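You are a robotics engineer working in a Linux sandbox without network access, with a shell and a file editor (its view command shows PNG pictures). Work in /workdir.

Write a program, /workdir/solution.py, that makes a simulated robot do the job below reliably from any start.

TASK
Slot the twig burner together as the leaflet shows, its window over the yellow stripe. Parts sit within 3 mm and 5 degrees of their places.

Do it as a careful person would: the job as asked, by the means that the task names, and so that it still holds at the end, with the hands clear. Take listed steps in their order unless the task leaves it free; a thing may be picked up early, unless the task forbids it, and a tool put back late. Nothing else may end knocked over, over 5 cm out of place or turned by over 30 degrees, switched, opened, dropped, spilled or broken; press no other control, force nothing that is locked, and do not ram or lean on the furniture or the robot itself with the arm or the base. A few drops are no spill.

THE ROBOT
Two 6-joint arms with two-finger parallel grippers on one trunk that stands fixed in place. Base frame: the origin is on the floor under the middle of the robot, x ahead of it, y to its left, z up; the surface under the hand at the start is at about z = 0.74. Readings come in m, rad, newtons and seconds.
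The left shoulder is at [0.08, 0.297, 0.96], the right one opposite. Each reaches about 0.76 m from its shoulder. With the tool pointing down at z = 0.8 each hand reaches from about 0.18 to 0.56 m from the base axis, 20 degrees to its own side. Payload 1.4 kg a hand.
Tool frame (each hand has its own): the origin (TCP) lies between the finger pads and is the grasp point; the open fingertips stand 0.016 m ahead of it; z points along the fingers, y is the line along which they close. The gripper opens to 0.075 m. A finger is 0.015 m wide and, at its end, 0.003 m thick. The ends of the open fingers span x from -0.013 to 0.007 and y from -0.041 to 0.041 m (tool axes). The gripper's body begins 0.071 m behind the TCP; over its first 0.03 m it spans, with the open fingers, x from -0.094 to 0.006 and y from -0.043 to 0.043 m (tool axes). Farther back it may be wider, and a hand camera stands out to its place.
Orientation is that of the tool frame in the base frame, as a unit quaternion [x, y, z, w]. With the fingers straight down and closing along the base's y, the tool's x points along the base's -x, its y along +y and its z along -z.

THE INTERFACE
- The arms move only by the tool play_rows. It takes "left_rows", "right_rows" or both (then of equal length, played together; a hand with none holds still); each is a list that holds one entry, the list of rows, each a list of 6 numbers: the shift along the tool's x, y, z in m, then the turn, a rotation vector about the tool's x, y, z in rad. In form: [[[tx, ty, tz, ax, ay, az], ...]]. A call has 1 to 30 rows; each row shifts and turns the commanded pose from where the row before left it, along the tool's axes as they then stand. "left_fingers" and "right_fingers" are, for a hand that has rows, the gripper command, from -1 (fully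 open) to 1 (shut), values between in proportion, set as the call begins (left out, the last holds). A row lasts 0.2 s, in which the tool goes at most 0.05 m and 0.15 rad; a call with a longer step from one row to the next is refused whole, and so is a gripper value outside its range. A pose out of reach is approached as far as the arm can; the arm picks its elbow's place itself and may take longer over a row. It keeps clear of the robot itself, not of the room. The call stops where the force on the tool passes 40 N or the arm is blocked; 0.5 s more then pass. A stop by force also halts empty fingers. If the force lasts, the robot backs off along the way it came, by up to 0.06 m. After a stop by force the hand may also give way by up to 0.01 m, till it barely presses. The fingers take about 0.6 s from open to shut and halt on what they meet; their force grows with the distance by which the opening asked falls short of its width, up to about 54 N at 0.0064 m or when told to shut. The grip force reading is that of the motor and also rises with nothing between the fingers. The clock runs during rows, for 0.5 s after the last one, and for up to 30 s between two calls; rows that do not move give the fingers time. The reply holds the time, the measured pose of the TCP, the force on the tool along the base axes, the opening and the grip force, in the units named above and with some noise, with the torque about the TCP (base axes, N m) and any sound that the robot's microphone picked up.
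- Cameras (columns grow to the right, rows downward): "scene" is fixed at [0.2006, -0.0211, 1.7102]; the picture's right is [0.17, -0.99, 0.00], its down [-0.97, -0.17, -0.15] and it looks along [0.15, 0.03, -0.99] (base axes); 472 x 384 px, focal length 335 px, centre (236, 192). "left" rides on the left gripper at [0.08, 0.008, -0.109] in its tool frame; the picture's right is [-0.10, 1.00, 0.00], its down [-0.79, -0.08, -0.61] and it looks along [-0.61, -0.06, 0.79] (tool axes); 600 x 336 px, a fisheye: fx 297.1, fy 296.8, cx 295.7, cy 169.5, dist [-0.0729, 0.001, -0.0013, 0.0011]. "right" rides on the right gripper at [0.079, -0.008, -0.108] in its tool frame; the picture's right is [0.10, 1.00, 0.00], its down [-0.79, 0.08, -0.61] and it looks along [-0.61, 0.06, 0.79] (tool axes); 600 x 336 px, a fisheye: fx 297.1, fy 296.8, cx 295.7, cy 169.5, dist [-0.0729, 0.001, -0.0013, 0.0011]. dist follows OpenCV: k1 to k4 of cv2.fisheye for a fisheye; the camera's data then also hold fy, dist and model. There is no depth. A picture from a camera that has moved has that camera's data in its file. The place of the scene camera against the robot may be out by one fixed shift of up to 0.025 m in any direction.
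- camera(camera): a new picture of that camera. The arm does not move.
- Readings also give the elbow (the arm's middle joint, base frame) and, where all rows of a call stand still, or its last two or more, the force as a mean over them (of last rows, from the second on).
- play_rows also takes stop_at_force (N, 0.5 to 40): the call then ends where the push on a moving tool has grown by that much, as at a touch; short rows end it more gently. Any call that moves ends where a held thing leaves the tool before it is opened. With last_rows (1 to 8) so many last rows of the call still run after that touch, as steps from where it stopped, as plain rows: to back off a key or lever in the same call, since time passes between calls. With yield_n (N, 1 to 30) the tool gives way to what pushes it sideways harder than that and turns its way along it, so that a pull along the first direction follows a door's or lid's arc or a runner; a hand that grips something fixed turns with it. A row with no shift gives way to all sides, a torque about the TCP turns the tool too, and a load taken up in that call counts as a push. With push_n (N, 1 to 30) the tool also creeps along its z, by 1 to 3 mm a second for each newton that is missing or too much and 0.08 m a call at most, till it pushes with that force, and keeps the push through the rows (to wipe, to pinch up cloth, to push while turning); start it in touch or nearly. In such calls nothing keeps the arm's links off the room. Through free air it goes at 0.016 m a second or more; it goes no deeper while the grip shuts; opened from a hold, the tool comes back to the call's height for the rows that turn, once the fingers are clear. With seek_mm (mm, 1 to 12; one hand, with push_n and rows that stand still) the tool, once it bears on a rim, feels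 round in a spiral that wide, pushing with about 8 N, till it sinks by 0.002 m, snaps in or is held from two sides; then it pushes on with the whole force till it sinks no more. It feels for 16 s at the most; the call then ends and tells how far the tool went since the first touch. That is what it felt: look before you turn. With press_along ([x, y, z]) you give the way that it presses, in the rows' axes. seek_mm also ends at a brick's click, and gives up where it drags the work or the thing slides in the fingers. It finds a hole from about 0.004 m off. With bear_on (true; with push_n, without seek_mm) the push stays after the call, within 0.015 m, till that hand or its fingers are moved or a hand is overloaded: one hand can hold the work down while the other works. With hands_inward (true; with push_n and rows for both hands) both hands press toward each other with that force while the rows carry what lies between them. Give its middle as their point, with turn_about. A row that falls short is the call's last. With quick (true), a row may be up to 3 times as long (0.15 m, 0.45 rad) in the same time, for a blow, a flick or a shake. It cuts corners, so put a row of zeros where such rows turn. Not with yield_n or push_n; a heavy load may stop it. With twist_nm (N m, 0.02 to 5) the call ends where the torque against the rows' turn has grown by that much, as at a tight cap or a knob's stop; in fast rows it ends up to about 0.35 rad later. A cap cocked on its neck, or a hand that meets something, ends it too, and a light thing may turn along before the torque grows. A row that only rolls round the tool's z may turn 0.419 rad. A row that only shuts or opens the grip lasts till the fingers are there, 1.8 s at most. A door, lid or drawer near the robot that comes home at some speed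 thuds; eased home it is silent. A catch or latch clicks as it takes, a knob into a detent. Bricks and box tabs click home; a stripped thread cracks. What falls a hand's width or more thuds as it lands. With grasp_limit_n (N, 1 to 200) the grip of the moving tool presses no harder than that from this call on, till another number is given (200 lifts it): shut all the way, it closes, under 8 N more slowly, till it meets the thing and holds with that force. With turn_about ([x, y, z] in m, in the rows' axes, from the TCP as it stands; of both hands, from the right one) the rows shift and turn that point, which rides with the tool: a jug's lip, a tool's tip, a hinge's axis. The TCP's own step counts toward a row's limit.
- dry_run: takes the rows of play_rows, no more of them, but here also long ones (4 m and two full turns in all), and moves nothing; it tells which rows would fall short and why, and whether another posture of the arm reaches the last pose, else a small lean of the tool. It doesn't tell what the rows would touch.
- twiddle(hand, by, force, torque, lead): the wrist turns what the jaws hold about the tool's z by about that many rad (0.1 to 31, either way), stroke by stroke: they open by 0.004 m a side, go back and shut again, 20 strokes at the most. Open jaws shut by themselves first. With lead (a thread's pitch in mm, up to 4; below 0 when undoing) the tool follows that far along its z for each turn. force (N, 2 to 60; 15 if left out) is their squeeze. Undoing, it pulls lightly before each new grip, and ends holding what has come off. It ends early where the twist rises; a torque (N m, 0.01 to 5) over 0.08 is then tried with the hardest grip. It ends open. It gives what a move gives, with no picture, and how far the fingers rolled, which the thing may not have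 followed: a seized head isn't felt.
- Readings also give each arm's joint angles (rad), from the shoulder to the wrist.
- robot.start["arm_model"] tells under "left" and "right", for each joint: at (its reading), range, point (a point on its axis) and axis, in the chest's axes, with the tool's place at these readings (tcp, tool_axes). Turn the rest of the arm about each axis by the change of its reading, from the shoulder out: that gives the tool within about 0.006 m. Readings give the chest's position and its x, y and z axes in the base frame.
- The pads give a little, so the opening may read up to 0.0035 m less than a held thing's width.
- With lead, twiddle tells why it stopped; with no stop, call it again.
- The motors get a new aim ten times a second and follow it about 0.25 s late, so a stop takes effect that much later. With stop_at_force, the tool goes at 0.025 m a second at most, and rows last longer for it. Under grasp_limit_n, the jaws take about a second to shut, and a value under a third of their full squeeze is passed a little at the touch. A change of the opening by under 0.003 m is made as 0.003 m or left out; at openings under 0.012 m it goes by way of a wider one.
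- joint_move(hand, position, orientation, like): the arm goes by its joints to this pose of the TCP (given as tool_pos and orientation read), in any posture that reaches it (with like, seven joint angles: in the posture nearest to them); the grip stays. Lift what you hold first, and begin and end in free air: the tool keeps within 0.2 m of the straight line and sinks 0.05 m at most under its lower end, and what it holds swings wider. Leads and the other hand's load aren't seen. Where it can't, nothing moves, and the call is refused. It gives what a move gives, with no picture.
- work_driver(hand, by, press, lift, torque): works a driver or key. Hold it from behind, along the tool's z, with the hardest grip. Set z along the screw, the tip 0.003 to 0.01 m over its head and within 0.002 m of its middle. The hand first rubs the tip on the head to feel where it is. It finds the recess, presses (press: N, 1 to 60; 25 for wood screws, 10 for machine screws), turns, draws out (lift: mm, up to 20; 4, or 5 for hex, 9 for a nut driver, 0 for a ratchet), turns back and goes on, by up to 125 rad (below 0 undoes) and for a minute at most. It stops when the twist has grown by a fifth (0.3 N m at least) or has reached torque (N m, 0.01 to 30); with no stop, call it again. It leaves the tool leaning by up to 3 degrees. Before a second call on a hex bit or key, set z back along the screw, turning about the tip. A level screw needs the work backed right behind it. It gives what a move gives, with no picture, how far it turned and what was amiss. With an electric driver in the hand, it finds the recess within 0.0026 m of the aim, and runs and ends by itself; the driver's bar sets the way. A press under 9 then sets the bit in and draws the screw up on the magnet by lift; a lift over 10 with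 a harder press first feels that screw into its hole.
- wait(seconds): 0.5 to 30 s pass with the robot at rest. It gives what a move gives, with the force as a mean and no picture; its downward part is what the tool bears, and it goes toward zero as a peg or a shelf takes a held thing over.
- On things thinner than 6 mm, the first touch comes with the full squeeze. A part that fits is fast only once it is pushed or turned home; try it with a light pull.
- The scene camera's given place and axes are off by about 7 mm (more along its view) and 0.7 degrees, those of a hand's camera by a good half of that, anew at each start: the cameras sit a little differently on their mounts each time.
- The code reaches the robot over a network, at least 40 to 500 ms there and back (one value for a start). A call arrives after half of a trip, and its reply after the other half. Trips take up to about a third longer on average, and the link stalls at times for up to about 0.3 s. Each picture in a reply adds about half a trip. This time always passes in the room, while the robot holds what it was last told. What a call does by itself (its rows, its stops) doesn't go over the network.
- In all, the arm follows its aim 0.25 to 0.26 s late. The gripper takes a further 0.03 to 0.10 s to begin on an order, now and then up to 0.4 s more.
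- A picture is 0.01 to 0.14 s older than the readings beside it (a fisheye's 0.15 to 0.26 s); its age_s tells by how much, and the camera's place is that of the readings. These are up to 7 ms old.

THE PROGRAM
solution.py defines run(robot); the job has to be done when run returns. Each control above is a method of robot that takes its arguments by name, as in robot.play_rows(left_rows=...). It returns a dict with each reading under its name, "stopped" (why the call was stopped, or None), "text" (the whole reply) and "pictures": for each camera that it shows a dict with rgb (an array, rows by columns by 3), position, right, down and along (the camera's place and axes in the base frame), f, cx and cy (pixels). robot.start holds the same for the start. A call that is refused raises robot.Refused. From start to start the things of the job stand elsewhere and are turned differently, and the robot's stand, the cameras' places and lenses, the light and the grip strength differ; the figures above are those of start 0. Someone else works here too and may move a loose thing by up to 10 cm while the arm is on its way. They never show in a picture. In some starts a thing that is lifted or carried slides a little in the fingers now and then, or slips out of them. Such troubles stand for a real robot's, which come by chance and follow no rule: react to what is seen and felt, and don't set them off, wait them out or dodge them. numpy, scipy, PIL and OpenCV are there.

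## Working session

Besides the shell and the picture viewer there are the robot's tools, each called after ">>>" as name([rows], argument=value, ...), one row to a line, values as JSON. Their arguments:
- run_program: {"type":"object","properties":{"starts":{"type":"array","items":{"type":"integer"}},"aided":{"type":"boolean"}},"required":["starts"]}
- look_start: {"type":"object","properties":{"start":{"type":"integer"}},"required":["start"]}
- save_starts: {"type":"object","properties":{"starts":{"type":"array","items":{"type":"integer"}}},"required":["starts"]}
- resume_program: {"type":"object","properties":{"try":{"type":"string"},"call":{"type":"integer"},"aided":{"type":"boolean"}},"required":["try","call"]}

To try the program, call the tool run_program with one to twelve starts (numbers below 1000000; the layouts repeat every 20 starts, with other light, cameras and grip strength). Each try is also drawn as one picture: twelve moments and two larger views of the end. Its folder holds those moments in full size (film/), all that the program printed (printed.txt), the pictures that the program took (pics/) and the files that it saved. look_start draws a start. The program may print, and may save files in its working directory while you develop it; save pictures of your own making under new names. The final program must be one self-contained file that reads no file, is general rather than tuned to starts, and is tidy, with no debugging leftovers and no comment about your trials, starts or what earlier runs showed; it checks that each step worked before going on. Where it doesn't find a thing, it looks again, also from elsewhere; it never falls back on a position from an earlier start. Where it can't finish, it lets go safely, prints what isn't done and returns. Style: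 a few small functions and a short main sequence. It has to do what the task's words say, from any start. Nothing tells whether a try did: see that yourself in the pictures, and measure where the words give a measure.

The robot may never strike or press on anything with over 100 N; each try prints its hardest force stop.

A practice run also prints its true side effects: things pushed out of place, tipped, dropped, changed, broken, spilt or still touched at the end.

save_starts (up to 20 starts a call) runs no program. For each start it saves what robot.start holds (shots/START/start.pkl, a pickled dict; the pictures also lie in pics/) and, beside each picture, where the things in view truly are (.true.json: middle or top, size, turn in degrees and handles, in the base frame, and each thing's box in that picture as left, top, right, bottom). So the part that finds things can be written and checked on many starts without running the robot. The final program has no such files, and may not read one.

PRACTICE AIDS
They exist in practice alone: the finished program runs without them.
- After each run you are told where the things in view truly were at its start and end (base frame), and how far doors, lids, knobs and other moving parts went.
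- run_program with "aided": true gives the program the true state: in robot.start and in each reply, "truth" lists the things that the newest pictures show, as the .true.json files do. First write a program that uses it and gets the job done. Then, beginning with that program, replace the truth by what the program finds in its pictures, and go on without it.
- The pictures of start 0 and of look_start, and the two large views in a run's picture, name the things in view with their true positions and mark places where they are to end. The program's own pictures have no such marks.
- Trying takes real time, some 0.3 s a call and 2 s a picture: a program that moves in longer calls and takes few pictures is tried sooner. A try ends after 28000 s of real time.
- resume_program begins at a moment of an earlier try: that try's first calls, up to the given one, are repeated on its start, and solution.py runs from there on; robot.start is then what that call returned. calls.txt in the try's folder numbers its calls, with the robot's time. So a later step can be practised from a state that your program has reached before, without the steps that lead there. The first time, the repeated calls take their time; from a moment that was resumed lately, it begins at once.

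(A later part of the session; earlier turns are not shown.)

>>> run_program(starts=[40,42,43,45,46,47,48,49,50,51,52,53])

```text
start 40: the program ran to its end; ended at 190 s after 137 calls; force stops 0; side effects: none; picture: runs/026_start40/film.png
truly, at the start (base frame, m): side plate middle [0.443, 0.311, 0.808], turned -1.0 degrees; side plate middle [0.442, 0.275, 0.808], turned -1.0 degrees; plain plate middle [0.442, 0.239, 0.801], turned -1.0 degrees; window plate middle [0.442, 0.203, 0.801], turned -1.0 degrees; fire grate middle [0.233, -0.049, 0.752], turned -4.0 degrees; firebrick liner middle [0.51, -0.109, 0.803], turned -91.0 degrees; firebrick liner middle [0.509, -0.161, 0.803], turned -91.0 degrees; flue top middle [0.345, -0.19, 0.75], turned 3.0 degrees; lower pot bar middle [0.229, 0.22, 0.762], turned 8.0 degrees; upper pot bar middle [0.235, 0.181, 0.762], turned 8.0 degrees; bar comb middle [0.232, 0.201, 0.749], turned -82.0 degrees; plate comb middle [0.442, 0.257, 0.756], turned -91.0 degrees; burner foot plate middle [0.375, 0.075, 0.746], turned -90.0 degrees; liner comb middle [0.51, -0.135, 0.752], turned -91.0 degrees; leaflet middle [0.678, 0.066, 0.873], turned -90.0 degrees; blanket middle [0.419, -0.427, 0.763], its own corners [[0.283, -0.424, 0.741], [0.389, -0.472, 0.741], [0.487, -0.38, 0.745], [0.446, -0.512, 0.741]], 21% lying open
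truly, at the end (base frame, m): side plate middle [0.443, 0.311, 0.808], turned -1.0 degrees; side plate middle [0.442, 0.275, 0.808], turned -1.0 degrees; plain plate middle [0.442, 0.239, 0.801], turned -1.0 degrees; window plate middle [0.442, 0.203, 0.801], turned -1.0 degrees; fire grate middle [0.234, -0.049, 0.752], turned -4.0 degrees; firebrick liner middle [0.51, -0.109, 0.803], turned -91.0 degrees; firebrick liner middle [0.509, -0.161, 0.803], turned -91.0 degrees; flue top middle [0.345, -0.19, 0.75], turned 3.0 degrees; lower pot bar middle [0.229, 0.22, 0.762], turned 8.0 degrees; upper pot bar middle [0.235, 0.181, 0.762], turned 8.0 degrees; blanket middle [0.419, -0.427, 0.763], its own corners [[0.283, -0.424, 0.741], [0.389, -0.472, 0.741], [0.487, -0.38, 0.745], [0.446, -0.512, 0.741]], 21% lying open; plate comb middle [0.442, 0.257, 0.756], turned -91.0 degrees; bar comb middle [0.232, 0.201, 0.749], turned -82.0 degrees; burner foot plate middle [0.375, 0.075, 0.746], turned -90.0 degrees; liner comb middle [0.51, -0.135, 0.752], turned -91.0 degrees
<run_path>.Trouble: the fire grate could not be taken up
calls 137 pics 30 cpu 19

start 42: the program ran to its end; ended at 1005 s after 595 calls; force stops 0; side effects: none; picture: runs/026_start42/film.png
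truly, at the start (base frame, m): side plate middle [0.518, 0.262, 0.808], turned -2.0 degrees; side plate middle [0.517, 0.227, 0.808], turned -2.0 degrees; plain plate middle [0.515, 0.191, 0.801], turned -2.0 degrees; window plate middle [0.514, 0.155, 0.801], turned -2.0 degrees; fire grate middle [0.289, 0.133, 0.752], turned -93.0 degrees; firebrick liner middle [0.45, -0.167, 0.803], turned -75.0 degrees; firebrick liner middle [0.463, -0.217, 0.803], turned -75.0 degrees; flue top middle [0.303, -0.238, 0.75], turned -156.0 degrees; lower pot bar middle [0.363, 0.25, 0.762], turned 0.0 degrees; upper pot bar middle [0.363, 0.21, 0.762], turned 0.0 degrees; bar comb middle [0.363, 0.23, 0.749], turned -90.0 degrees; plate comb middle [0.516, 0.209, 0.756], turned -92.0 degrees; burner foot plate middle [0.425, 0.025, 0.746], turned -90.0 degrees; liner comb middle [0.456, -0.192, 0.752], turned -75.0 degrees
truly, at the end (base frame, m): side plate middle [0.425, -0.022, 0.807], turned 0.0 degrees; side plate middle [0.425, 0.074, 0.807], turned 0.0 degrees; plain plate middle [0.472, 0.025, 0.807], turned -90.0 degrees; window plate middle [0.377, 0.026, 0.807], turned -90.0 degrees; fire grate middle [0.425, 0.025, 0.756], turned -90.0 degrees; firebrick liner middle [0.425, 0.061, 0.801], turned -90.0 degrees; firebrick liner middle [0.425, -0.011, 0.801], turned -90.0 degrees; flue top middle [0.424, 0.025, 0.872], turned -90.0 degrees; lower pot bar middle [0.424, 0.025, 0.884], turned 0.0 degrees; upper pot bar middle [0.424, 0.025, 0.884], turned -90.0 degrees; blanket middle [0.469, -0.477, 0.763], its own corners [[0.333, -0.474, 0.741], [0.439, -0.522, 0.741], [0.538, -0.43, 0.745], [0.496, -0.562, 0.741]], 21% lying open; bar comb middle [0.363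, 0.23, 0.749], turned -90.0 degrees; liner comb middle [0.456, -0.192, 0.752], turned -75.0 degrees; plate comb middle [0.516, 0.209, 0.756], turned -92.0 degrees
calls 595 pics 143 cpu 38

start 43: the program ran to its end; ended at 132 s after 73 calls; force stops 0; side effects: camp grate is still touched; picture: runs/026_start43/film.png
truly, at the start (base frame, m): side plate middle [0.521, 0.197, 0.808], turned 0.0 degrees; side plate middle [0.521, 0.161, 0.808], turned 0.0 degrees; plain plate middle [0.521, 0.125, 0.801], turned 0.0 degrees; window plate middle [0.521, 0.089, 0.801], turned 0.0 degrees; fire grate middle [0.336, -0.241, 0.752], turned 147.0 degrees; firebrick liner middle [0.602, -0.165, 0.803], turned -94.0 degrees; firebrick liner middle [0.598, -0.217, 0.803], turned -94.0 degrees; flue top middle [0.466, -0.236, 0.75], turned -94.0 degrees; lower pot bar middle [0.338, 0.102, 0.762], turned -13.0 degrees; upper pot bar middle [0.329, 0.063, 0.762], turned -13.0 degrees; burner foot plate middle [0.475, -0.025, 0.746], turned -90.0 degrees; liner comb middle [0.6, -0.191, 0.752], turned -94.0 degrees; bar comb middle [0.333, 0.082, 0.749], turned -103.0 degrees; plate comb middle [0.521, 0.143, 0.756], turned -90.0 degrees; blanket middle [0.519, -0.527, 0.763], its own corners [[0.383, -0.524, 0.741], [0.489, -0.572, 0.741], [0.587, -0.48, 0.745], [0.546, -0.612, 0.741]], 21% lying open
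truly, at the end (base frame, m): side plate middle [0.521, 0.197, 0.808], turned 0.0 degrees; side plate middle [0.521, 0.161, 0.808], turned 0.0 degrees; plain plate middle [0.521, 0.125, 0.801], turned 0.0 degrees; window plate middle [0.521, 0.089, 0.801], turned 0.0 degrees; fire grate middle [0.475, -0.025, 0.758], turned 90.0 degrees; firebrick liner middle [0.602, -0.165, 0.803], turned -94.0 degrees; firebrick liner middle [0.598, -0.217, 0.803], turned -94.0 degrees; flue top middle [0.466, -0.236, 0.75], turned -94.0 degrees; lower pot bar middle [0.338, 0.102, 0.762], turned -13.0 degrees; upper pot bar middle [0.329, 0.063, 0.762], turned -13.0 degrees; burner foot plate middle [0.475, -0.025, 0.746], turned -90.0 degrees; bar comb middle [0.333, 0.082, 0.749], turned -103.0 degrees; plate comb middle [0.521, 0.143, 0.756], turned -90.0 degrees; liner comb middle [0.6, -0.191, 0.752], turned -94.0 degrees; leaflet middle [0.771, 0.009, 0.873], turned -89.0 degrees
Refused: row 1 steps farther than a row can; nothing moved
calls 72 pics 21 cpu 14

start 45: the program ran to its end; ended at 331 s after 251 calls; force stops 0; side effects: camp liner1 is still touched; picture: runs/026_start45/film.png
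truly, at the start (base frame, m): side plate middle [0.487, 0.31, 0.808], turned 5.0 degrees; side plate middle [0.49, 0.274, 0.808], turned 5.0 degrees; plain plate middle [0.493, 0.238, 0.801], turned 5.0 degrees; window plate middle [0.496, 0.202, 0.801], turned 5.0 degrees; fire grate middle [0.277, 0.113, 0.752], turned 158.0 degrees; firebrick liner middle [0.52, -0.057, 0.803], turned -104.0 degrees; firebrick liner middle [0.508, -0.107, 0.803], turned -104.0 degrees; flue top middle [0.308, -0.103, 0.75], turned -5.0 degrees; lower pot bar middle [0.35, 0.268, 0.762], turned 0.0 degrees; upper pot bar middle [0.35, 0.228, 0.762], turned 0.0 degrees; bar comb middle [0.35, 0.248, 0.749], turned -90.0 degrees; burner foot plate middle [0.425, 0.075, 0.746], turned -90.0 degrees; plate comb middle [0.491, 0.256, 0.756], turned -85.0 degrees; liner comb middle [0.514, -0.082, 0.752], turned -104.0 degrees
truly, at the end (base frame, m): side plate middle [0.487, 0.31, 0.808], turned 5.0 degrees; side plate middle [0.49, 0.274, 0.808], turned 5.0 degrees; plain plate middle [0.493, 0.238, 0.801], turned 5.0 degrees; window plate middle [0.496, 0.202, 0.801], turned 5.0 degrees; fire grate middle [0.426, 0.077, 0.756], turned -90.0 degrees; firebrick liner middle [0.425, 0.113, 0.801], turned -90.0 degrees; firebrick liner middle [0.429, 0.045, 0.825], turned -90.0 degrees; flue top middle [0.308, -0.103, 0.75], turned -5.0 degrees; lower pot bar middle [0.35, 0.268, 0.762], turned 0.0 degrees; upper pot bar middle [0.35, 0.228, 0.762], turned 0.0 degrees; burner foot plate middle [0.425, 0.077, 0.746], turned -90.0 degrees; bar comb middle [0.35, 0.248, 0.749], turned -90.0 degrees; liner comb middle [0.513, -0.084, 0.752], turned -104.0 degrees; plate comb middle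 [0.491, 0.256, 0.756], turned -85.0 degrees; leaflet middle [0.695, 0.075, 0.873], turned -87.0 degrees
<run_path>.Trouble: the right liner does not go in
calls 251 pics 62 cpu 19

start 46: the program ran to its end; ended at 369 s after 251 calls; force stops 0; side effects: none; picture: runs/026_start46/film.png
truly, at the start (base frame, m): side plate middle [0.526, 0.248, 0.808], turned 11.0 degrees; side plate middle [0.533, 0.213, 0.808], turned 11.0 degrees; plain plate middle [0.539, 0.177, 0.801], turned 11.0 degrees; window plate middle [0.546, 0.142, 0.801], turned 11.0 degrees; fire grate middle [0.364, -0.321, 0.752], turned -9.0 degrees; firebrick liner middle [0.546, -0.1, 0.803], turned -75.0 degrees; firebrick liner middle [0.559, -0.151, 0.803], turned -75.0 degrees; flue top middle [0.491, -0.276, 0.75], turned 171.0 degrees; lower pot bar middle [0.319, 0.203, 0.762], turned -22.0 degrees; upper pot bar middle [0.304, 0.166, 0.762], turned -22.0 degrees; burner foot plate middle [0.425, 0.025, 0.746], turned -90.0 degrees; liner comb middle [0.552, -0.125, 0.752], turned -75.0 degrees; bar comb middle [0.312, 0.184, 0.749], turned -112.0 degrees; plate comb middle [0.536, 0.195, 0.756], turned -79.0 degrees; blanket middle [0.469, -0.477, 0.763], its own corners [[0.333, -0.474, 0.741], [0.439, -0.522, 0.741], [0.537, -0.43, 0.745], [0.496, -0.562, 0.741]], 21% lying open
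truly, at the end (base frame, m): side plate middle [0.424, -0.023, 0.807], turned 0.0 degrees; side plate middle [0.424, 0.073, 0.807], turned 0.0 degrees; plain plate middle [0.539, 0.177, 0.801], turned 11.0 degrees; window plate middle [0.546, 0.142, 0.801], turned 11.0 degrees; fire grate middle [0.425, 0.025, 0.756], turned -90.0 degrees; firebrick liner middle [0.425, 0.061, 0.801], turned -90.0 degrees; firebrick liner middle [0.425, -0.011, 0.801], turned -90.0 degrees; flue top middle [0.491, -0.276, 0.75], turned 171.0 degrees; lower pot bar middle [0.319, 0.203, 0.762], turned -22.0 degrees; upper pot bar middle [0.304, 0.166, 0.762], turned -22.0 degrees; plate comb middle [0.536, 0.195, 0.756], turned -79.0 degrees; leaflet middle [0.728, 0.017, 0.873], turned -90.0 degrees; burner foot plate middle [0.425, 0.025, 0.746], turned -90.0 degrees; bar comb middle [0.312, 0.184, 0.749], turned -112.0 degrees; blanket middle [0.469, -0.477, 0.763], its own corners [[0.333, -0.474, 0.741], [0.439, -0.522, 0.741], [0.537, -0.43, 0.745], [0.496, -0.562, 0.741]], 21% lying open; liner comb middle [0.552, -0.125, 0.752], turned -75.0 degrees
<run_path>.Trouble: the left arm was stopped on its way
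calls 251 pics 70 cpu 24

start 47: the program ran to its end; ended at 719 s after 459 calls; force stops 0; side effects: none; picture: runs/026_start47/film.png
truly, at the start (base frame, m): side plate middle [0.561, 0.245, 0.808], turned 6.0 degrees; side plate middle [0.565, 0.21, 0.808], turned 6.0 degrees; plain plate middle [0.569, 0.174, 0.801], turned 6.0 degrees; window plate middle [0.573, 0.138, 0.801], turned 6.0 degrees; fire grate middle [0.397, -0.112, 0.752], turned 178.0 degrees; firebrick liner middle [0.567, -0.186, 0.803], turned -99.0 degrees; firebrick liner middle [0.559, -0.238, 0.803], turned -99.0 degrees; flue top middle [0.415, -0.283, 0.75], turned 178.0 degrees; lower pot bar middle [0.408, 0.186, 0.762], turned 0.0 degrees; upper pot bar middle [0.408, 0.146, 0.762], turned 0.0 degrees; bar comb middle [0.408, 0.166, 0.749], turned -90.0 degrees; burner foot plate middle [0.475, 0.025, 0.746], turned -90.0 degrees; liner comb middle [0.563, -0.212, 0.752], turned -99.0 degrees; plate comb middle [0.567, 0.192, 0.756], turned -84.0 degrees
truly, at the end (base frame, m): side plate middle [0.475, -0.023, 0.807], turned 0.0 degrees; side plate middle [0.474, 0.073, 0.807], turned 0.0 degrees; plain plate middle [0.522, 0.025, 0.807], turned -90.0 degrees; window plate middle [0.426, 0.025, 0.807], turned -90.0 degrees; fire grate middle [0.475, 0.025, 0.756], turned -90.0 degrees; firebrick liner middle [0.475, 0.061, 0.801], turned -90.0 degrees; firebrick liner middle [0.475, -0.011, 0.801], turned -90.0 degrees; flue top middle [0.475, 0.025, 0.872], turned 90.0 degrees; lower pot bar middle [0.475, 0.025, 0.884], turned 0.0 degrees; upper pot bar middle [0.475, 0.025, 0.884], turned -90.0 degrees; blanket middle [0.519, -0.477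, 0.763], its own corners [[0.383, -0.474, 0.741], [0.489, -0.522, 0.741], [0.587, -0.43, 0.745], [0.546, -0.562, 0.741]], 21% lying open; bar comb middle [0.408, 0.17, 0.749], turned -90.0 degrees; liner comb middle [0.562, -0.213, 0.752], turned -99.0 degrees; plate comb middle [0.567, 0.193, 0.756], turned -84.0 degrees
calls 459 pics 127 cpu 35

start 48: the program ran to its end; ended at 194 s after 115 calls; force stops 0; side effects: none; picture: runs/026_start48/film.png
truly, at the start (base frame, m): side plate middle [0.474, 0.302, 0.808], turned 12.0 degrees; side plate middle [0.482, 0.266, 0.808], turned 12.0 degrees; plain plate middle [0.489, 0.231, 0.801], turned 12.0 degrees; window plate middle [0.497, 0.196, 0.801], turned 12.0 degrees; fire grate middle [0.278, -0.065, 0.752], turned 5.0 degrees; firebrick liner middle [0.544, -0.094, 0.803], turned -83.0 degrees; firebrick liner middle [0.551, -0.146, 0.803], turned -83.0 degrees; flue top middle [0.329, -0.221, 0.75], turned -23.0 degrees; lower pot bar middle [0.326, 0.312, 0.762], turned 0.0 degrees; upper pot bar middle [0.326, 0.272, 0.762], turned 0.0 degrees; bar comb middle [0.326, 0.292, 0.749], turned -90.0 degrees; plate comb middle [0.485, 0.249, 0.756], turned -78.0 degrees; burner foot plate middle [0.425, 0.075, 0.746], turned -90.0 degrees; liner comb middle [0.547, -0.12, 0.752], turned -83.0 degrees
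truly, at the end (base frame, m): side plate middle [0.474, 0.302, 0.808], turned 12.0 degrees; side plate middle [0.482, 0.266, 0.808], turned 12.0 degrees; plain plate middle [0.489, 0.231, 0.801], turned 12.0 degrees; window plate middle [0.497, 0.196, 0.801], turned 12.0 degrees; fire grate middle [0.425, 0.075, 0.756], turned 90.0 degrees; firebrick liner middle [0.544, -0.094, 0.803], turned -83.0 degrees; firebrick liner middle [0.551, -0.146, 0.803], turned -83.0 degrees; flue top middle [0.329, -0.221, 0.75], turned -23.0 degrees; lower pot bar middle [0.326, 0.312, 0.762], turned 0.0 degrees; upper pot bar middle [0.326, 0.272, 0.762], turned 0.0 degrees; bar comb middle [0.326, 0.292, 0.749], turned -90.0 degrees; blanket middle [0.469, -0.427, 0.763], its own corners [[0.333, -0.424, 0.741], [0.439, -0.472, 0.741], [0.538, -0.38, 0.745], [0.496, -0.512, 0.741]], 21% lying open; plate comb middle [0.485, 0.249, 0.756], turned -78.0 degrees; burner foot plate middle [0.425, 0.075, 0.746], turned -90.0 degrees
<run_path>.Trouble: the left liner could not be taken up
calls 115 pics 38 cpu 24

start 49: the program ran to its end; ended at 1095 s after 635 calls; force stops 0; side effects: camp front is still touched; picture: runs/026_start49/film.png
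truly, at the start (base frame, m): side plate middle [0.503, 0.245, 0.808], turned 8.0 degrees; side plate middle [0.508, 0.21, 0.808], turned 8.0 degrees; plain plate middle [0.513, 0.174, 0.801], turned 8.0 degrees; window plate middle [0.518, 0.138, 0.801], turned 8.0 degrees; fire grate middle [0.383, -0.124, 0.752], turned -13.0 degrees; firebrick liner middle [0.503, -0.159, 0.803], turned -102.0 degrees; firebrick liner middle [0.492, -0.209, 0.803], turned -102.0 degrees; flue top middle [0.338, -0.282, 0.75], turned 8.0 degrees; lower pot bar middle [0.289, 0.2, 0.762], turned -8.0 degrees; upper pot bar middle [0.284, 0.16, 0.762], turned -8.0 degrees; burner foot plate middle [0.425, 0.025, 0.746], turned -90.0 degrees; liner comb middle [0.497, -0.184, 0.752], turned -102.0 degrees; bar comb middle [0.286, 0.18, 0.749], turned -98.0 degrees
truly, at the end (base frame, m): side plate middle [0.425, -0.03, 0.807], turned 0.0 degrees; side plate middle [0.425, 0.079, 0.807], turned 0.0 degrees; plain plate middle [0.504, 0.171, 0.801], turned 8.0 degrees; window plate middle [0.373, 0.043, 0.933], turned -90.0 degrees; fire grate middle [0.425, 0.025, 0.756], turned -90.0 degrees; firebrick liner middle [0.425, 0.061, 0.801], turned -90.0 degrees; firebrick liner middle [0.425, -0.011, 0.801], turned -90.0 degrees; flue top middle [0.338, -0.282, 0.75], turned 8.0 degrees; lower pot bar middle [0.289, 0.2, 0.762], turned -8.0 degrees; upper pot bar middle [0.284, 0.16, 0.762], turned -8.0 degrees; burner foot plate middle [0.425, 0.025, 0.746], turned -90.0 degrees; bar comb middle [0.286, 0.18, 0.749], turned -98.0 degrees; plate comb middle [0.511, 0.192, 0.756], turned -82.0 degrees; liner comb middle [0.496, -0.186, 0.752], turned -102.0 degrees; leaflet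 middle [0.704, 0.063, 0.873], turned -90.0 degrees
<run_path>.Trouble: the window plate does not go in
calls 635 pics 123 cpu 37

start 50: the program ran to its end; ended at 29 s after 12 calls; force stops 0; side effects: none; picture: runs/026_start50/film.png
truly, at the start (base frame, m): side plate middle [0.525, 0.3, 0.808], turned 2.0 degrees; side plate middle [0.527, 0.264, 0.808], turned 2.0 degrees; plain plate middle [0.528, 0.228, 0.801], turned 2.0 degrees; window plate middle [0.53, 0.192, 0.801], turned 2.0 degrees; fire grate middle [0.596, -0.19, 0.752], turned -113.0 degrees; firebrick liner middle [0.609, -0.053, 0.803], turned -88.0 degrees; firebrick liner middle [0.611, -0.105, 0.803], turned -88.0 degrees; flue top middle [0.43, -0.228, 0.75], turned 116.0 degrees; lower pot bar middle [0.332, 0.232, 0.762], turned -4.0 degrees; upper pot bar middle [0.329, 0.192, 0.762], turned -4.0 degrees; blanket middle [0.519, -0.427, 0.763], its own corners [[0.383, -0.424, 0.741], [0.489, -0.472, 0.741], [0.588, -0.38, 0.745], [0.546, -0.512, 0.741]], 21% lying open; bar comb middle [0.331, 0.212, 0.749], turned -94.0 degrees
truly, at the end (base frame, m): side plate middle [0.525, 0.3, 0.808], turned 2.0 degrees; side plate middle [0.527, 0.264, 0.808], turned 2.0 degrees; plain plate middle [0.528, 0.228, 0.801], turned 2.0 degrees; window plate middle [0.53, 0.192, 0.801], turned 2.0 degrees; fire grate middle [0.596, -0.19, 0.752], turned -113.0 degrees; firebrick liner middle [0.609, -0.053, 0.803], turned -88.0 degrees; firebrick liner middle [0.611, -0.105, 0.803], turned -88.0 degrees; flue top middle [0.43, -0.228, 0.75], turned 116.0 degrees; lower pot bar middle [0.332, 0.232, 0.762], turned -4.0 degrees; upper pot bar middle [0.329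, 0.192, 0.762], turned -4.0 degrees; bar comb middle [0.331, 0.212, 0.749], turned -94.0 degrees; blanket middle [0.519, -0.427, 0.763], its own corners [[0.383, -0.424, 0.741], [0.489, -0.472, 0.741], [0.588, -0.38, 0.745], [0.546, -0.512, 0.741]], 21% lying open; plate comb middle [0.527, 0.246, 0.756], turned -88.0 degrees
<run_path>.Trouble: no hand reaches both the fire grate and its place
calls 12 pics 5 cpu 12

start 51: the program ran to its end; ended at 924 s after 508 calls; force stops 0; side effects: none; picture: runs/026_start51/film.png
truly, at the start (base frame, m): side plate middle [0.495, 0.295, 0.808], turned 6.0 degrees; side plate middle [0.499, 0.259, 0.808], turned 6.0 degrees; plain plate middle [0.503, 0.224, 0.801], turned 6.0 degrees; window plate middle [0.507, 0.188, 0.801], turned 6.0 degrees; fire grate middle [0.492, -0.234, 0.752], turned -169.0 degrees; firebrick liner middle [0.525, -0.043, 0.803], turned -93.0 degrees; firebrick liner middle [0.522, -0.095, 0.803], turned -93.0 degrees; flue top middle [0.306, -0.119, 0.75], turned -114.0 degrees; lower pot bar middle [0.297, 0.277, 0.762], turned 17.0 degrees; upper pot bar middle [0.309, 0.238, 0.762], turned 17.0 degrees; blanket middle [0.469, -0.427, 0.763], its own corners [[0.333, -0.424, 0.741], [0.439, -0.472, 0.741], [0.538, -0.38, 0.745], [0.496, -0.512, 0.741]], 21% lying open; bar comb middle [0.303, 0.258, 0.749], turned -73.0 degrees; plate comb middle [0.501, 0.242, 0.756], turned -84.0 degrees
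truly, at the end (base frame, m): side plate middle [0.424, 0.027, 0.807], turned 0.0 degrees; side plate middle [0.424, 0.123, 0.807], turned 0.0 degrees; plain plate middle [0.472, 0.076, 0.807], turned -90.0 degrees; window plate middle [0.377, 0.076, 0.807], turned -90.0 degrees; fire grate middle [0.425, 0.076, 0.756], turned 90.0 degrees; firebrick liner middle [0.425, 0.111, 0.801], turned -90.0 degrees; firebrick liner middle [0.425, 0.039, 0.801], turned -90.0 degrees; flue top middle [0.424, 0.076, 0.872], turned -90.0 degrees; lower pot bar middle [0.423, 0.076, 0.885], turned 0.0 degrees; upper pot bar middle [0.423, 0.076, 0.885], turned -90.0 degrees; bar comb middle [0.303, 0.258, 0.749], turned -73.0 degrees; blanket middle [0.469, -0.427, 0.763], its own corners [[0.333, -0.424, 0.741], [0.439, -0.472, 0.741], [0.538, -0.38, 0.745], [0.496, -0.512, 0.741]], 21% lying open; plate comb middle [0.501, 0.242, 0.756], turned -84.0 degrees; burner foot plate middle [0.425, 0.075, 0.746], turned -90.0 degrees
calls 508 pics 133 cpu 37

start 52: the program ran to its end; ended at 310 s after 192 calls; force stops 0; side effects: camp liner0 is still touched; picture: runs/026_start52/film.png
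truly, at the start (base frame, m): side plate middle [0.483, 0.3, 0.808], turned 9.0 degrees; side plate middle [0.489, 0.264, 0.808], turned 9.0 degrees; plain plate middle [0.494, 0.229, 0.801], turned 9.0 degrees; window plate middle [0.5, 0.193, 0.801], turned 9.0 degrees; fire grate middle [0.278, 0.105, 0.752], turned 82.0 degrees; firebrick liner middle [0.526, -0.069, 0.803], turned -94.0 degrees; firebrick liner middle [0.523, -0.12, 0.803], turned -94.0 degrees; flue top middle [0.37, -0.114, 0.75], turned -115.0 degrees; lower pot bar middle [0.318, 0.233, 0.762], turned -7.0 degrees; upper pot bar middle [0.313, 0.193, 0.762], turned -7.0 degrees; bar comb middle [0.315, 0.213, 0.749], turned -97.0 degrees; burner foot plate middle [0.425, 0.075, 0.746], turned -90.0 degrees; plate comb middle [0.491, 0.247, 0.756], turned -81.0 degrees; liner comb middle [0.524, -0.095, 0.752], turned -94.0 degrees; leaflet middle [0.69, 0.058, 0.873], turned -90.0 degrees
truly, at the end (base frame, m): side plate middle [0.483, 0.3, 0.808], turned 9.0 degrees; side plate middle [0.489, 0.264, 0.808], turned 9.0 degrees; plain plate middle [0.494, 0.229, 0.801], turned 9.0 degrees; window plate middle [0.5, 0.193, 0.801], turned 9.0 degrees; fire grate middle [0.424, 0.073, 0.76], turned -90.0 degrees; firebrick liner middle [0.423, 0.116, 0.823], turned -90.0 degrees; firebrick liner middle [0.522, -0.122, 0.803], turned -93.0 degrees; flue top middle [0.37, -0.114, 0.75], turned -115.0 degrees; lower pot bar middle [0.318, 0.233, 0.762], turned -7.0 degrees; upper pot bar middle [0.313, 0.193, 0.762], turned -7.0 degrees; bar comb middle [0.315, 0.213, 0.749], turned -97.0 degrees; burner foot plate middle [0.425, 0.074, 0.746], turned -90.0 degrees; plate comb middle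 [0.491, 0.247, 0.756], turned -81.0 degrees; liner comb middle [0.524, -0.096, 0.752], turned -93.0 degrees; leaflet middle [0.69, 0.058, 0.873], turned -90.0 degrees
<run_path>.Trouble: the left liner does not go in
calls 192 pics 47 cpu 17

start 53: the program ran to its end; ended at 850 s after 527 calls; force stops 0; side effects: camp top is still touched; picture: runs/026_start53/film.png
truly, at the start (base frame, m): side plate middle [0.525, 0.359, 0.808], turned -2.0 degrees; side plate middle [0.523, 0.323, 0.808], turned -2.0 degrees; plain plate middle [0.522, 0.287, 0.801], turned -2.0 degrees; window plate middle [0.52, 0.251, 0.801], turned -2.0 degrees; fire grate middle [0.316, -0.121, 0.752], turned -162.0 degrees; firebrick liner middle [0.594, -0.054, 0.803], turned -88.0 degrees; firebrick liner middle [0.596, -0.106, 0.803], turned -88.0 degrees; flue top middle [0.472, -0.151, 0.75], turned 92.0 degrees; lower pot bar middle [0.362, 0.313, 0.762], turned -14.0 degrees; upper pot bar middle [0.352, 0.274, 0.762], turned -14.0 degrees; bar comb middle [0.357, 0.293, 0.749], turned -104.0 degrees; blanket middle [0.519, -0.377, 0.763], its own corners [[0.383, -0.374, 0.741], [0.489, -0.422, 0.741], [0.588, -0.33, 0.745], [0.546, -0.462, 0.741]], 21% lying open; plate comb middle [0.522, 0.305, 0.756], turned -92.0 degrees; burner foot plate middle [0.475, 0.125, 0.746], turned -90.0 degrees
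truly, at the end (base frame, m): side plate middle [0.475, 0.079, 0.807], turned 0.0 degrees; side plate middle [0.474, 0.175, 0.807], turned 0.0 degrees; plain plate middle [0.523, 0.127, 0.807], turned -89.0 degrees; window plate middle [0.427, 0.126, 0.807], turned -89.0 degrees; fire grate middle [0.475, 0.127, 0.756], turned -90.0 degrees; firebrick liner middle [0.474, 0.163, 0.801], turned -90.0 degrees; firebrick liner middle [0.475, 0.098, 0.801], turned -90.0 degrees; flue top middle [0.283, 0.409, 0.987], turned -160.0 degrees; lower pot bar middle [0.362, 0.313, 0.762], turned -14.0 degrees; upper pot bar middle [0.352, 0.274, 0.762], turned -14.0 degrees; bar comb middle [0.357, 0.293, 0.749], turned -104.0 degrees; blanket middle [0.519, -0.377, 0.763], its own corners [[0.383, -0.374, 0.741], [0.489, -0.422, 0.741], [0.588, -0.33, 0.745], [0.546, -0.462, 0.741]], 21% lying open; plate comb middle [0.522, 0.305, 0.756], turned -92.0 degrees; burner foot plate middle [0.474, 0.127, 0.746], turned -90.0 degrees
<run_path>.Trouble: the flue top is not to be found
calls 527 pics 129 cpu 43
```

```bash
cd /workdir; ./sm 026
```

```text
026_start40  |FG@13  !18 play_rows left hand out of reach, approached as far as the arm can: row 2 (row 2: the arm would meet the ro  !19 play_rows left hand out of reach, approached as far as the arm can: row 1 (row 1: the arm would meet the ro  !20 play_rows left hand out of reach, approached as far as the arm can: row 1 (row 1: the arm would meet the ro  !21 play_rows left hand out of reach, approached as far as the arm can: row 1 (row 1: the arm would meet the ro  !22 play_rows left hand out of reach, approached as far as the arm can: row 1 (row 1: the arm would meet the ro  !24 play_rows left hand out of reach, approached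 as far as the arm can: row 1 (row 1: the arm would meet the ro  !25 play_rows left hand out of reach, approached as far as the arm can: row 1 (row 1: the arm would meet the ro  !26 play_rows left hand out of reach, approached as far as the arm can: row 1 (row 1: the arm would meet the ro  !27 play_rows left hand out of reach, approached as far as the arm can: row 1 (row 1: the arm would meet the ro  !28 play_rows left hand out of reach, approached as far as the arm can: row 1 (row 1: the arm would meet the ro  !30 play_rows left hand out of reach, approached as far as the arm can: row 1 (row 1: the arm would meet the ro  !31 play_rows left hand out of reach, approached as far as the arm can: row 1 (row 1: the arm would meet the ro  !32 play_rows left hand out of reach, approached as far as the arm can: row 1 (row 1: the arm would meet the ro  !33 play_rows left hand out of reach, approached as far as the arm can: row 1 (row 1: the arm would meet the ro l15 S:s0.56  !43 play_rows left hand out of reach, approached as far as the arm can: row 1 (row 1: the arm would meet the ro  !44 play_rows left hand out of reach, approached as far as the arm can: row 1 (row 1: the arm would meet the ro  !45 play_rows left hand out of reach, approached as far as the arm can: row 1 (row 1: the arm would meet the ro  !46 play_rows left hand out of reach, approached as far as the arm can: row 1 (row 1: the arm would meet the ro  !47 play_rows left hand out of reach, approached as far as the arm can: row 1 (row 1: the arm would meet the ro  !49 play_rows left hand out of reach, approached as far as the arm can: row 1 (row 1: the arm would meet the ro  !50 play_rows left hand out of reach, approached as far as the arm can: row 1 (row 1: the arm would meet the ro  !51 play_rows left hand out of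 reach, approached as far as the arm can: row 1 (row 1: the arm would meet the ro  !52 play_rows left hand out of reach, approached as far as the arm can: row 1 (row 1: the arm would meet the ro  !53 play_rows left hand out of reach, approached as far as the arm can: row 1 (row 1: the arm would meet the ro  !55 play_rows left hand out of reach, approached as far as the arm can: row 1 (row 1: the arm would meet the ro  !56 play_rows left hand out of reach, approached as far as the arm can: row 1 (row 1: the arm would meet the ro  !57 play_rows left hand out of reach, approached as far as the arm can: row 1 (row 1: the arm would meet the ro  !58 play_rows left hand out of reach, approached as far as the arm can: row 1 (row 1: the arm would meet the ro l15 S:s0.56  !69 play_rows left hand out of reach, approached as far as the arm can: row 1 (row 1: the arm would meet the ro  !70 play_rows left hand out of reach, approached as far as the arm can: row 1 (row 1: the arm would meet the ro  !71 play_rows left hand out of reach, approached as far as the arm can: row 1 (row 1: the arm would meet the ro  !72 play_rows left hand out of reach, approached as far as the arm can: row 1 (row 1: the arm would meet the ro  !74 play_rows left hand out of reach, approached as far as the arm can: row 1 (row 1: the arm would meet the ro  !75 play_rows left hand out of reach, approached as far as the arm can: row 1 (row 1: the arm would meet the ro  !76 play_rows left hand out of reach, approached as far as the arm can: row 1 (row 1: the arm would meet the ro  !77 play_rows left hand out of reach, approached as far as the arm can: row 1 (row 1: the arm would meet the ro  !78 play_rows left hand out of reach, approached as far as the arm can: row 1 (row 1: the arm would meet the ro  !80 play_rows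 left hand out of reach, approached as far as the arm can: row 1 (row 1: the arm would meet the ro  !81 play_rows left hand out of reach, approached as far as the arm can: row 1 (row 1: the arm would meet the ro  !82 play_rows left hand out of reach, approached as far as the arm can: row 1 (row 1: the arm would meet the ro  !83 play_rows left hand out of reach, approached as far as the arm can: row 1 (row 1: the arm would meet the ro l20 S:s0.56  !94 play_rows left hand out of reach, approached as far as the arm can: row 1 (row 1: the arm would meet the ro  !95 play_rows left hand out of reach, approached as far as the arm can: row 1 (row 1: the arm would meet the ro  !96 play_rows left hand out of reach, approached as far as the arm can: row 1 (row 1: the arm would meet the ro  !97 play_rows left hand out of reach, approached as far as the arm can: row 1 (row 1: the arm would meet the ro  !99 play_rows left hand out of reach, approached as far as the arm can: row 1 (row 1: the arm would meet the ro  !100 play_rows left hand out of reach, approached as far as the arm can: row 1 (row 1: the arm would meet the r  !101 play_rows left hand out of reach, approached as far as the arm can: row 1 (row 1: the arm would meet the r  !102 play_rows left hand out of reach, approached as far as the arm can: row 1 (row 1: the arm would meet the r  !103 play_rows left hand out of reach, approached as far as the arm can: row 1 (row 1: the arm would meet the r  !105 play_rows left hand out of reach, approached as far as the arm can: row 1 (row 1: the arm would meet the r  !106 play_rows left hand out of reach, approached as far as the arm can: row 1 (row 1: the arm would meet the r  !107 play_rows left hand out of reach, approached as far as the arm can: row 1 (row 1: the arm would meet the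 r  !108 play_rows left hand out of reach, approached as far as the arm can: row 1 (row 1: the arm would meet the r l20 S:s0.56  !123 play_rows left hand out of reach, approached as far as the arm can: row 1 (row 1: the arm would meet the r  !124 play_rows left hand out of reach, approached as far as the arm can: row 1 (row 1: the arm would meet the r  !125 play_rows left hand out of reach, approached as far as the arm can: row 1 (row 1: the arm would meet the r  !126 play_rows left hand out of reach, approached as far as the arm can: row 1 (row 1: the arm would meet the r  !127 play_rows left hand out of reach, approached as far as the arm can: row 1 (row 1: the arm would meet the r  !129 play_rows left hand out of reach, approached as far as the arm can: row 1 (row 1: the arm would meet the r  !130 play_rows left hand out of reach, approached as far as the arm can: row 1 (row 1: the arm would meet the r  !131 play_rows left hand out of reach, approached as far as the arm can: row 1 (row 1: the arm would meet the r  !132 play_rows left hand out of reach, approached as far as the arm can: row 1 (row 1: the arm would meet the r l20 S:s0.54  ## <run_path>.Trouble: the fire grate could not be taken up
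026_start42  |FG@13 l0 |LL@53 r20 |RL@98 r15 |RSP@146 l15x |LSP@200 l15 tops[ 35.8 -36.2] |PP@243 l40xx |WP@369 l20x tops[ 35.8 -21.2] tops[ 35.3 -37. ] |FT@440 r15x |LPB@518 l15 |UPB@553 l20/20
026_start43  |FG@13 r15xx
026_start45  |FG@13 l15x |LL@61 l35 |RL@111 r15xxxxxxxx ## <run_path>.Trouble: the right liner does not go in
026_start46  |FG@13 r15 |LL@51 r25 |RL@99 r25 |RSP@141 l15 |LSP@182 l15x tops[ 35.8 -36.5] |PP@247  !251 play_rows left hand out of reach, approached as far as the arm can: row 2 (row 2: joint 6 at its end (1 is  ## <run_path>.Trouble: the left arm was stopped on its way
026_start47  |FG@13 l20 |LL@51 r30 |RL@93 r15 |RSP@139 l25 |LSP@184 l20 tops[ 35.9 -35.9] |PP@230 l55 |WP@292 l25 tops[ 36. -36.1] |FT@341 r30 |LPB@380 l20 |UPB@421 l40/-30
026_start48  |FG@13 l15 |LL@56  S:s0.58  S:s0.58  S:s0.58  S:s0.59  S:s0.59  ## <run_path>.Trouble: the left liner could not be taken up
026_start49  |FG@13 r15 |LL@48 r20 |RL@95 r15 |RSP@138 l15 |LSP@179 l15x tops[ 35.8 -35.8] |PP@235 l35 !250 play_rows stopped in row 5 (left hand): the held thing left the tool; the commanded pose is now the measur  |WP@297  S:s0.71  S:s0.71  S:s0.71 l20xxxxxxxx ## <run_path>.Trouble: the window plate does not go in
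026_start50  |FG@12  ## <run_path>.Trouble: no hand reaches both the fire grate and its place
026_start51  |FG@13 r20 |LL@51 r35 |RL@96 r20 |RSP@143 l15x |LSP@201 l15 tops[ 36.1 -35.9] |PP@246 l35x |WP@335 l15 tops[ 35.6 -36.4] |FT@386 l15 |LPB@434 l10 |UPB@472 l15/20
026_start52  |FG@13 r15 |LL@53 r30xxxxxxxx ## <run_path>.Trouble: the left liner does not go in
026_start53  |FG@12 l15 |LL@53 r55 |RL@94 r35 |RSP@144 l15x |LSP@199 l15 tops[ 35.5 -35.9] |PP@247 l45 !269 play_rows left hand out of reach, approached as far as the arm can: row 1 (row 1: joint 4 at its end (1 is  !274 play_rows left hand out of reach, approached as far as the arm can: row 1 (row 1: joint 4 at its end (1 is  !280 play_rows left hand out of reach, approached as far as the arm can: row 7 (row 7: joint 4 at its end (1 is xx |WP@345 l25x tops[ 35.9 -35.9] |FT@420 l45 !443 play_rows left hand out of reach, approached as far as the arm can: row 11 (row 11: the arm is stretched;   S:s0.56 l40 !460 play_rows left hand out of reach, approached as far as the arm can: row 10 (row 10: the arm can't take tha  S:s0.52 l40 !482 play_rows left hand out of reach, approached as far as the arm can: row 10 (row 10: the arm can't take tha  S:s0.53 l40 !507 play_rows left hand out of reach, approached as far as the arm can: row 8 (row 8: the arm is stretched; sh  S:s0.2  S:l0.17  S:r0.19  S:l0.18  S:r0.28  S:l0.2  S:r0.2  ## <run_path>.Trouble: the flue top is not to be found
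```

```bash
cd /workdir && sed -i "s/elif l.startswith('  !'): out.append(' !'+' '.join(l.split()\[1:\])\[:110\]+' ')/elif l.startswith('  !'):\n            m=re.search(r'\\\\(row \\\\d+: ([^;)]*)|hand\\\\): ([^;]*)',l); t=(m.group(1) or m.group(2))[:26] if m else l[8:70].strip()\n            if t not in ''.join(out[-3:]): out.append(' !'+l.split()[1]+' '+t+' ')/" sm; f(){ grep -v '^$' runs/026_start$1/log.txt | sed -E 's/ +/ /g; s/\[ /[/g; s/ sd \[[^]]*\] \[[^]]*\]//; s/ F \[[^]]*\]//; s/ plate//g' | cut -c1-${3:-170} | sed -n "$2"; echo; }; echo 43; f 43 '/mark fit/,$p' 150 | grep -v '^ \[-3. -3. -[345]\.[19735] 5. 4. 0. [12]'; echo 52; f 52 '/mark fit fire/,/mark pick left/p' 150; echo 48;  f 48 '/mark pick left/,+7p'; echo 46; f 46 '/mark pick plain/,$p' 260 | head -8
```

```text
43
== mark fit fire grate call 33
look 11 l | foot ok n227 q0.80 d3.8/0.4 | fire grate ok n196 q0.65 d0.4/0.1 
look 12 r | foot ok n162 q0.82 d0.0/0.0 | fire grate ok n230 q0.78 d0.0/0.0 
 [-3. -3. -3.5 5. 4. ] [-2.3 -3.3 -2.7]
 [-3. -3. -3.9 5. 4. 0. 6. ] [-1.7 0.4 -3.9]
 [-3 0 -9 5 4 0 2] [-1.9 -0.4 -6.6]
 [0. 0. -17.] [1.4 -1.5 -3.2]
look 13 r | foot ok n180 q0.82 d1.5/0.1 | fire grate ok n230 q0.78 d0.2/0.1 
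 > missed off [-13.3 -3.4 21.8] [3.3 0.9 -0.2] w 0.0516 lag [-18.6 -11.2 -1. ] tcp in part [-1. -0.1 25.8] call 46
look 14 l | foot ok n220 q0.81 d0.2/0.0 | fire grate ok n193 q0.65 d0.2/0.0 
look 15 r | foot ok n181 q0.83 d0.1/0.0 | fire grate ok n227 q0.78 d0.0/0.0 
 [-3. -3. -3.5 5. 4. ] [-4.9 -4.2 -2.1]
 [-3. -3. -3.9 5. 4. 0. 6. ] [-4.4 -1.1 -3.5]
 [-3 0 -9 5 4 0 2] [-3.6 -1.3 -5.1]
 [0. 0. -17.] [0.8 -3.7 -4.3]
look 16 r | foot ok n184 q0.82 d0.9/0.1 | fire grate ok n227 q0.78 d0.1/0.0 
 > missed off [-13.7 -4.5 23.2] [3.3 -0.1 -0.1] w 0.0516 lag [-33.6 -18.2 12.3] tcp in part [-1. -0.1 25.8] call 59
look 17 l | foot ok n220 q0.81 d0.1/0.0 | fire grate ok n188 q0.67 d0.2/0.0 
look 18 r | foot ok n181 q0.83 d0.1/0.0 | fire grate ok n227 q0.79 d0.0/0.0 
 [-3. -3. -3.5 5. 4. ] [-3.4 -1.9 -2.4]
 [-3. -3. -3.9 5. 4. 0. 6. ] [-3.7 0.4 -3.5]
 [-3 0 -9 5 4 0 2] [-3.2 0.5 -7.1]
 [0. 0. -17.] [0.1 -1.8 -9.3]
look 19 r | foot ok n175 q0.81 d1.5/0.1 | fire grate ok n219 q0.77 d0.1/0.0 
look 20 l | foot ok n229 q0.82 d0.3/0.0 | fire grate ok n168 q0.65 d0.1/0.0 
 > tried off [0.6 0.8 1.3] [4. -0.1 0. ] w 0.0516 lag [-34.4 -12.9 28.7] tcp in part [-0.9 -0.1 25.7] call 72
 File "solution.py", line 1409, in run
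 File "solution.py", line 1337, in run
 File "solution.py", line 1327, in assemble
 File "solution.py", line 1277, in fit
 File "solution.py", line 1287, in release
 File "solution.py", line 604, in play
 File "solution.py", line 1375, in call

52
== mark fit fire grate call 34
look 11 l | foot ok n230 q0.81 d1.6/0.2 | fire grate ok n199 q0.71 d0.2/0.0 
look 12 r | foot ok n142 q0.83 d0.1/0.0 | fire grate ok n230 q0.77 d0.0/0.0 
 [-3. -3. -3.5 5. 4. ] [-2.7 -4.6 -3.5]
 [-3. -3. -3.9 5. 4. 0. 6. ] [-2.3 -2.5 -4.2]
 [-3 0 -9 5 4 0 2] [-2. -2.3 -5.4]
 [0. 0. -17.] [-1. -6.6 -8.9]
look 13 r | foot ok n152 q0.83 d1.2/0.1 | fire grate ok n219 q0.76 d0.1/0.3 
look 14 l | foot ok n222 q0.83 d0.2/0.0 | fire grate ok n208 q0.75 d0.1/0.0 
 > tried off [-0.4 -7.3 -0.2] [-0.7 0.1 0.1] w 0.0517 lag [-4.2 -1.7 0.7] tcp in part [0.8 -0. 28. ] call 47
look 15 l | foot ok n264 q0.79 d0.1/0.0 | fire grate ok n222 q0.65 d0.2/0.1 
look 16 r | foot ok n148 q0.83 d0.6/0.1 | fire grate ok n264 q0.53 d0.7/0.1 
 > left off [-0.2 0.5 -0.4] [-0.1 0. 0. ] w 0.0636 lag [-1.5 -1.2 -4.9] tcp in part [4.6 -1.8 69.4] call 52
== mark pick left liner call 53

48
== mark pick left liner call 56
 grip right (0, 35, 0, 0.26, 0.042)
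look 17 r | foot ok n203 q0.77 d3.4/0.2 | liner comb ok n35 q0.70 d0.3/0.4 | left liner ok n69 q0.83 d0.2/0.1 
 grip right (0, 35, 0, 0.27, 0.042)
look 18 r | foot ok n23 q0.70 d2.3/0.3 | liner comb NO n18 q0.48 d0.0/0.0 | left liner ok n54 q0.79 d4.0/0.3 
look 19 s 
 search scene liner comb 0.58 [552.5 -120. 5. ]
 grip right (0, 35, 0, 0.27, 0.043)

46
== mark pick plain call 247
 grip left (0, 40, 0, 0.28, 0.033)
look 69 l | foot ok n13 q0.81 d0.4/0.0 | comb ok n143 q0.82 d0.5/0.1 | plain ok n99 q0.80 d0.4/0.1 
 grip left (0, 40, 0, 0.28, 0.033)
 ! 251 play_rows left hand out of reach, approached as far as the arm can: row 2 (row 2: joint 6 at its end (1 is at the shoulder); short by 0.004 m and 0.07 rad)
 File "solution.py", line 1409, in run
 File "solution.py", line 1337, in run
 File "solution.py", line 1325, in assemble
```

```bash
cd /workdir && f(){ grep -v '^$' runs/026_start$1/log.txt | sed -E 's/ +/ /g; s/\[ /[/g; s/ sd \[[^]]*\] \[[^]]*\]//; s/ F \[[^]]*\]//; s/ plate//g' | cut -c1-${3:-170} | sed -n "$2"; echo; }; echo 45; f 45 '/mark fit right/,+27p' 150; echo 53;  f 53 '/mark pick flue/,+9p' 250; f 53 '/liner tops/{x;p;x;p};h' ; grep -m2 -h '!' runs/026_start40/log.txt | cut -c1-400
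```

```text
45
== mark fit right liner call 133
look 38 l | foot ok n206 q0.71 d1.8/0.2 | right liner ok n82 q0.81 d1.4/0.1 | fire grate ok n117 q0.56 d0.1/0.0 | left liner ok n38 q0.84 d0.1/0.0 
look 39 r | foot ok n78 q0.68 d0.0/0.0 | right liner ok n60 q0.74 d0.0/0.0 | fire grate ok n252 q0.54 d0.4/0.0 | left liner ok n75 q0.83 d0.3/0.2 
 [-3. -3. -3.5 5. 4. ] [-3.7 0.2 0.7]
 [-3. -3. -3.9 5. 4. 0. 6. ] [-3.5 0.5 0.6]
 [-3. -3. -4.3 5. 4. 0. 12. ] [-3.6 2. 0.3]
 [-3. -3. -4.7 5. 4. 0. 18. ] [-4.4 2.7 0.3]
 [-3. -3. -5.1 5. 4. 0. 24. ] [-4.9 3.5 0.7]
 [-3. -3. -5.5 5. 4. 0. 30. ] [-5.1 3.8 0.2]
 [-3 0 -9 5 4 0 2] [-3. 0.1 0.1]
look 40 r | foot ok n59 q0.75 d4.0/0.4 | right liner ok n60 q0.72 d0.0/0.1 
 > missed off [5.2 -3.7 16.6] [4.1 -3.9 -0.1] w 0.0126 lag [-9. -18.1 -16.7] tcp in part [-1.2 0.1 105. ] call 149
look 41 l | foot ok n182 q0.76 d0.1/0.0 | right liner ok n73 q0.78 d1.0/0.3 | fire grate ok n117 q0.56 d0.0/0.0 | left liner ok n37 q0.84 d0.1/0.0 
look 42 r | foot ok n59 q0.73 d0.1/0.0 | right liner ok n61 q0.73 d0.0/0.0 | fire grate ok n221 q0.56 d0.4/0.0 | left liner ok n75 q0.84 d0.1/0.0 
 [-3. -3. -3.5 5. 4. ] [-3.3 0. 0.5]
 [-3. -3. -3.9 5. 4. 0. 6. ] [-3.1 0.3 0.1]
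 [-3. -3. -4.3 5. 4. 0. 12. ] [-3. 1. -0.]
 [-3. -3. -4.7 5. 4. 0. 18. ] [-2.7 1.4 0.1]
 [-3. -3. -5.1 5. 4. 0. 24. ] [-2.7 1.8 0.1]
 [-3. -3. -5.5 5. 4. 0. 30. ] [-2.9 1.9 0.2]
 [-3 0 -9 5 4 0 2] [-3.2 0.2 -0.2]
look 43 r | foot ok n61 q0.77 d3.3/0.3 | right liner ok n61 q0.73 d0.9/0.5 
 > missed off [4.5 -3.5 14.9] [4.2 -4.4 -0.3] w 0.0126 lag [-6.3 -30.1 -20.8] tcp in part [-1.2 0.1 105.5] call 165
look 44 l | foot ok n180 q0.76 d0.2/0.0 | right liner ok n70 q0.81 d0.3/0.0 | fire grate ok n117 q0.56 d0.0/0.0 | left liner ok n38 q0.84 d0.1/0.0 
look 45 r | foot ok n62 q0.77 d0.1/0.0 | right liner ok n61 q0.72 d0.0/0.0 | fire grate ok n223 q0.56 d0.3/0.0 | left liner ok n75 q0.84 d0.1/0.0 
 [-3. -3. -3.5 5. 4. ] [-1.9 -0.5 0.1]
 [-3. -3. -3.9 5. 4. 0. 6. ] [-2. -0.4 0.1]
 [-3. -3. -4.3 5. 4. 0. 12. ] [-1.7 0.2 -0.1]

53
== mark pick flue top call 420
 grip left (270, 45, 0, 0.31, 0.022)
look 103 l | foot ok n13 q0.86 d0.6/0.1 | flue top ok n178 q0.67 d1.8/0.3 
 grip left (270, 45, 0, 0.32, 0.02)
look 104 l | flue top ok n204 q0.66 d2.4/0.1 
look 105 l | flue top ok n283 q0.63 d1.7/0.1 
look 106 l | flue top ok n222 q0.63 d1.6/0.3 
 > gripped off [-2.3 -276.1 -122.2] [0. -0. 1.7] w 0.0678 lag [18.7 -20.6 38.3] tcp in part [-1.2 4.1 19.4] call 441
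 ! 443 play_rows left hand out of reach, approached as far as the arm can: row 11 (row 11: the arm is stretched; short by 0.008 m and 0.0 rad)
look 107 s 

look 68 l | foot ok n44 q0.73 d0.4/0.0 | left liner ok n72 q0.82 d0.1/0.3 | right liner ok n77 q0.82 d0.2/0.3 
 liner tops [35.5 -35.9]
look 102 l | foot ok n24 q0.86 d0.2/0.0 | left liner ok n54 q0.81 d0.4/0.1 | right liner ok n32 q0.73 d0.2/0.2 
 liner tops [35.9 -35.9]

  ! 18 play_rows left hand out of reach, approached as far as the arm can: row 2 (row 2: the arm would meet the robot's body; short by 0.006 m and 0.0 rad)
  ! 19 play_rows left hand out of reach, approached as far as the arm can: row 1 (row 1: the arm would meet the robot's body; short by 0.012 m and 0.017 rad)
```

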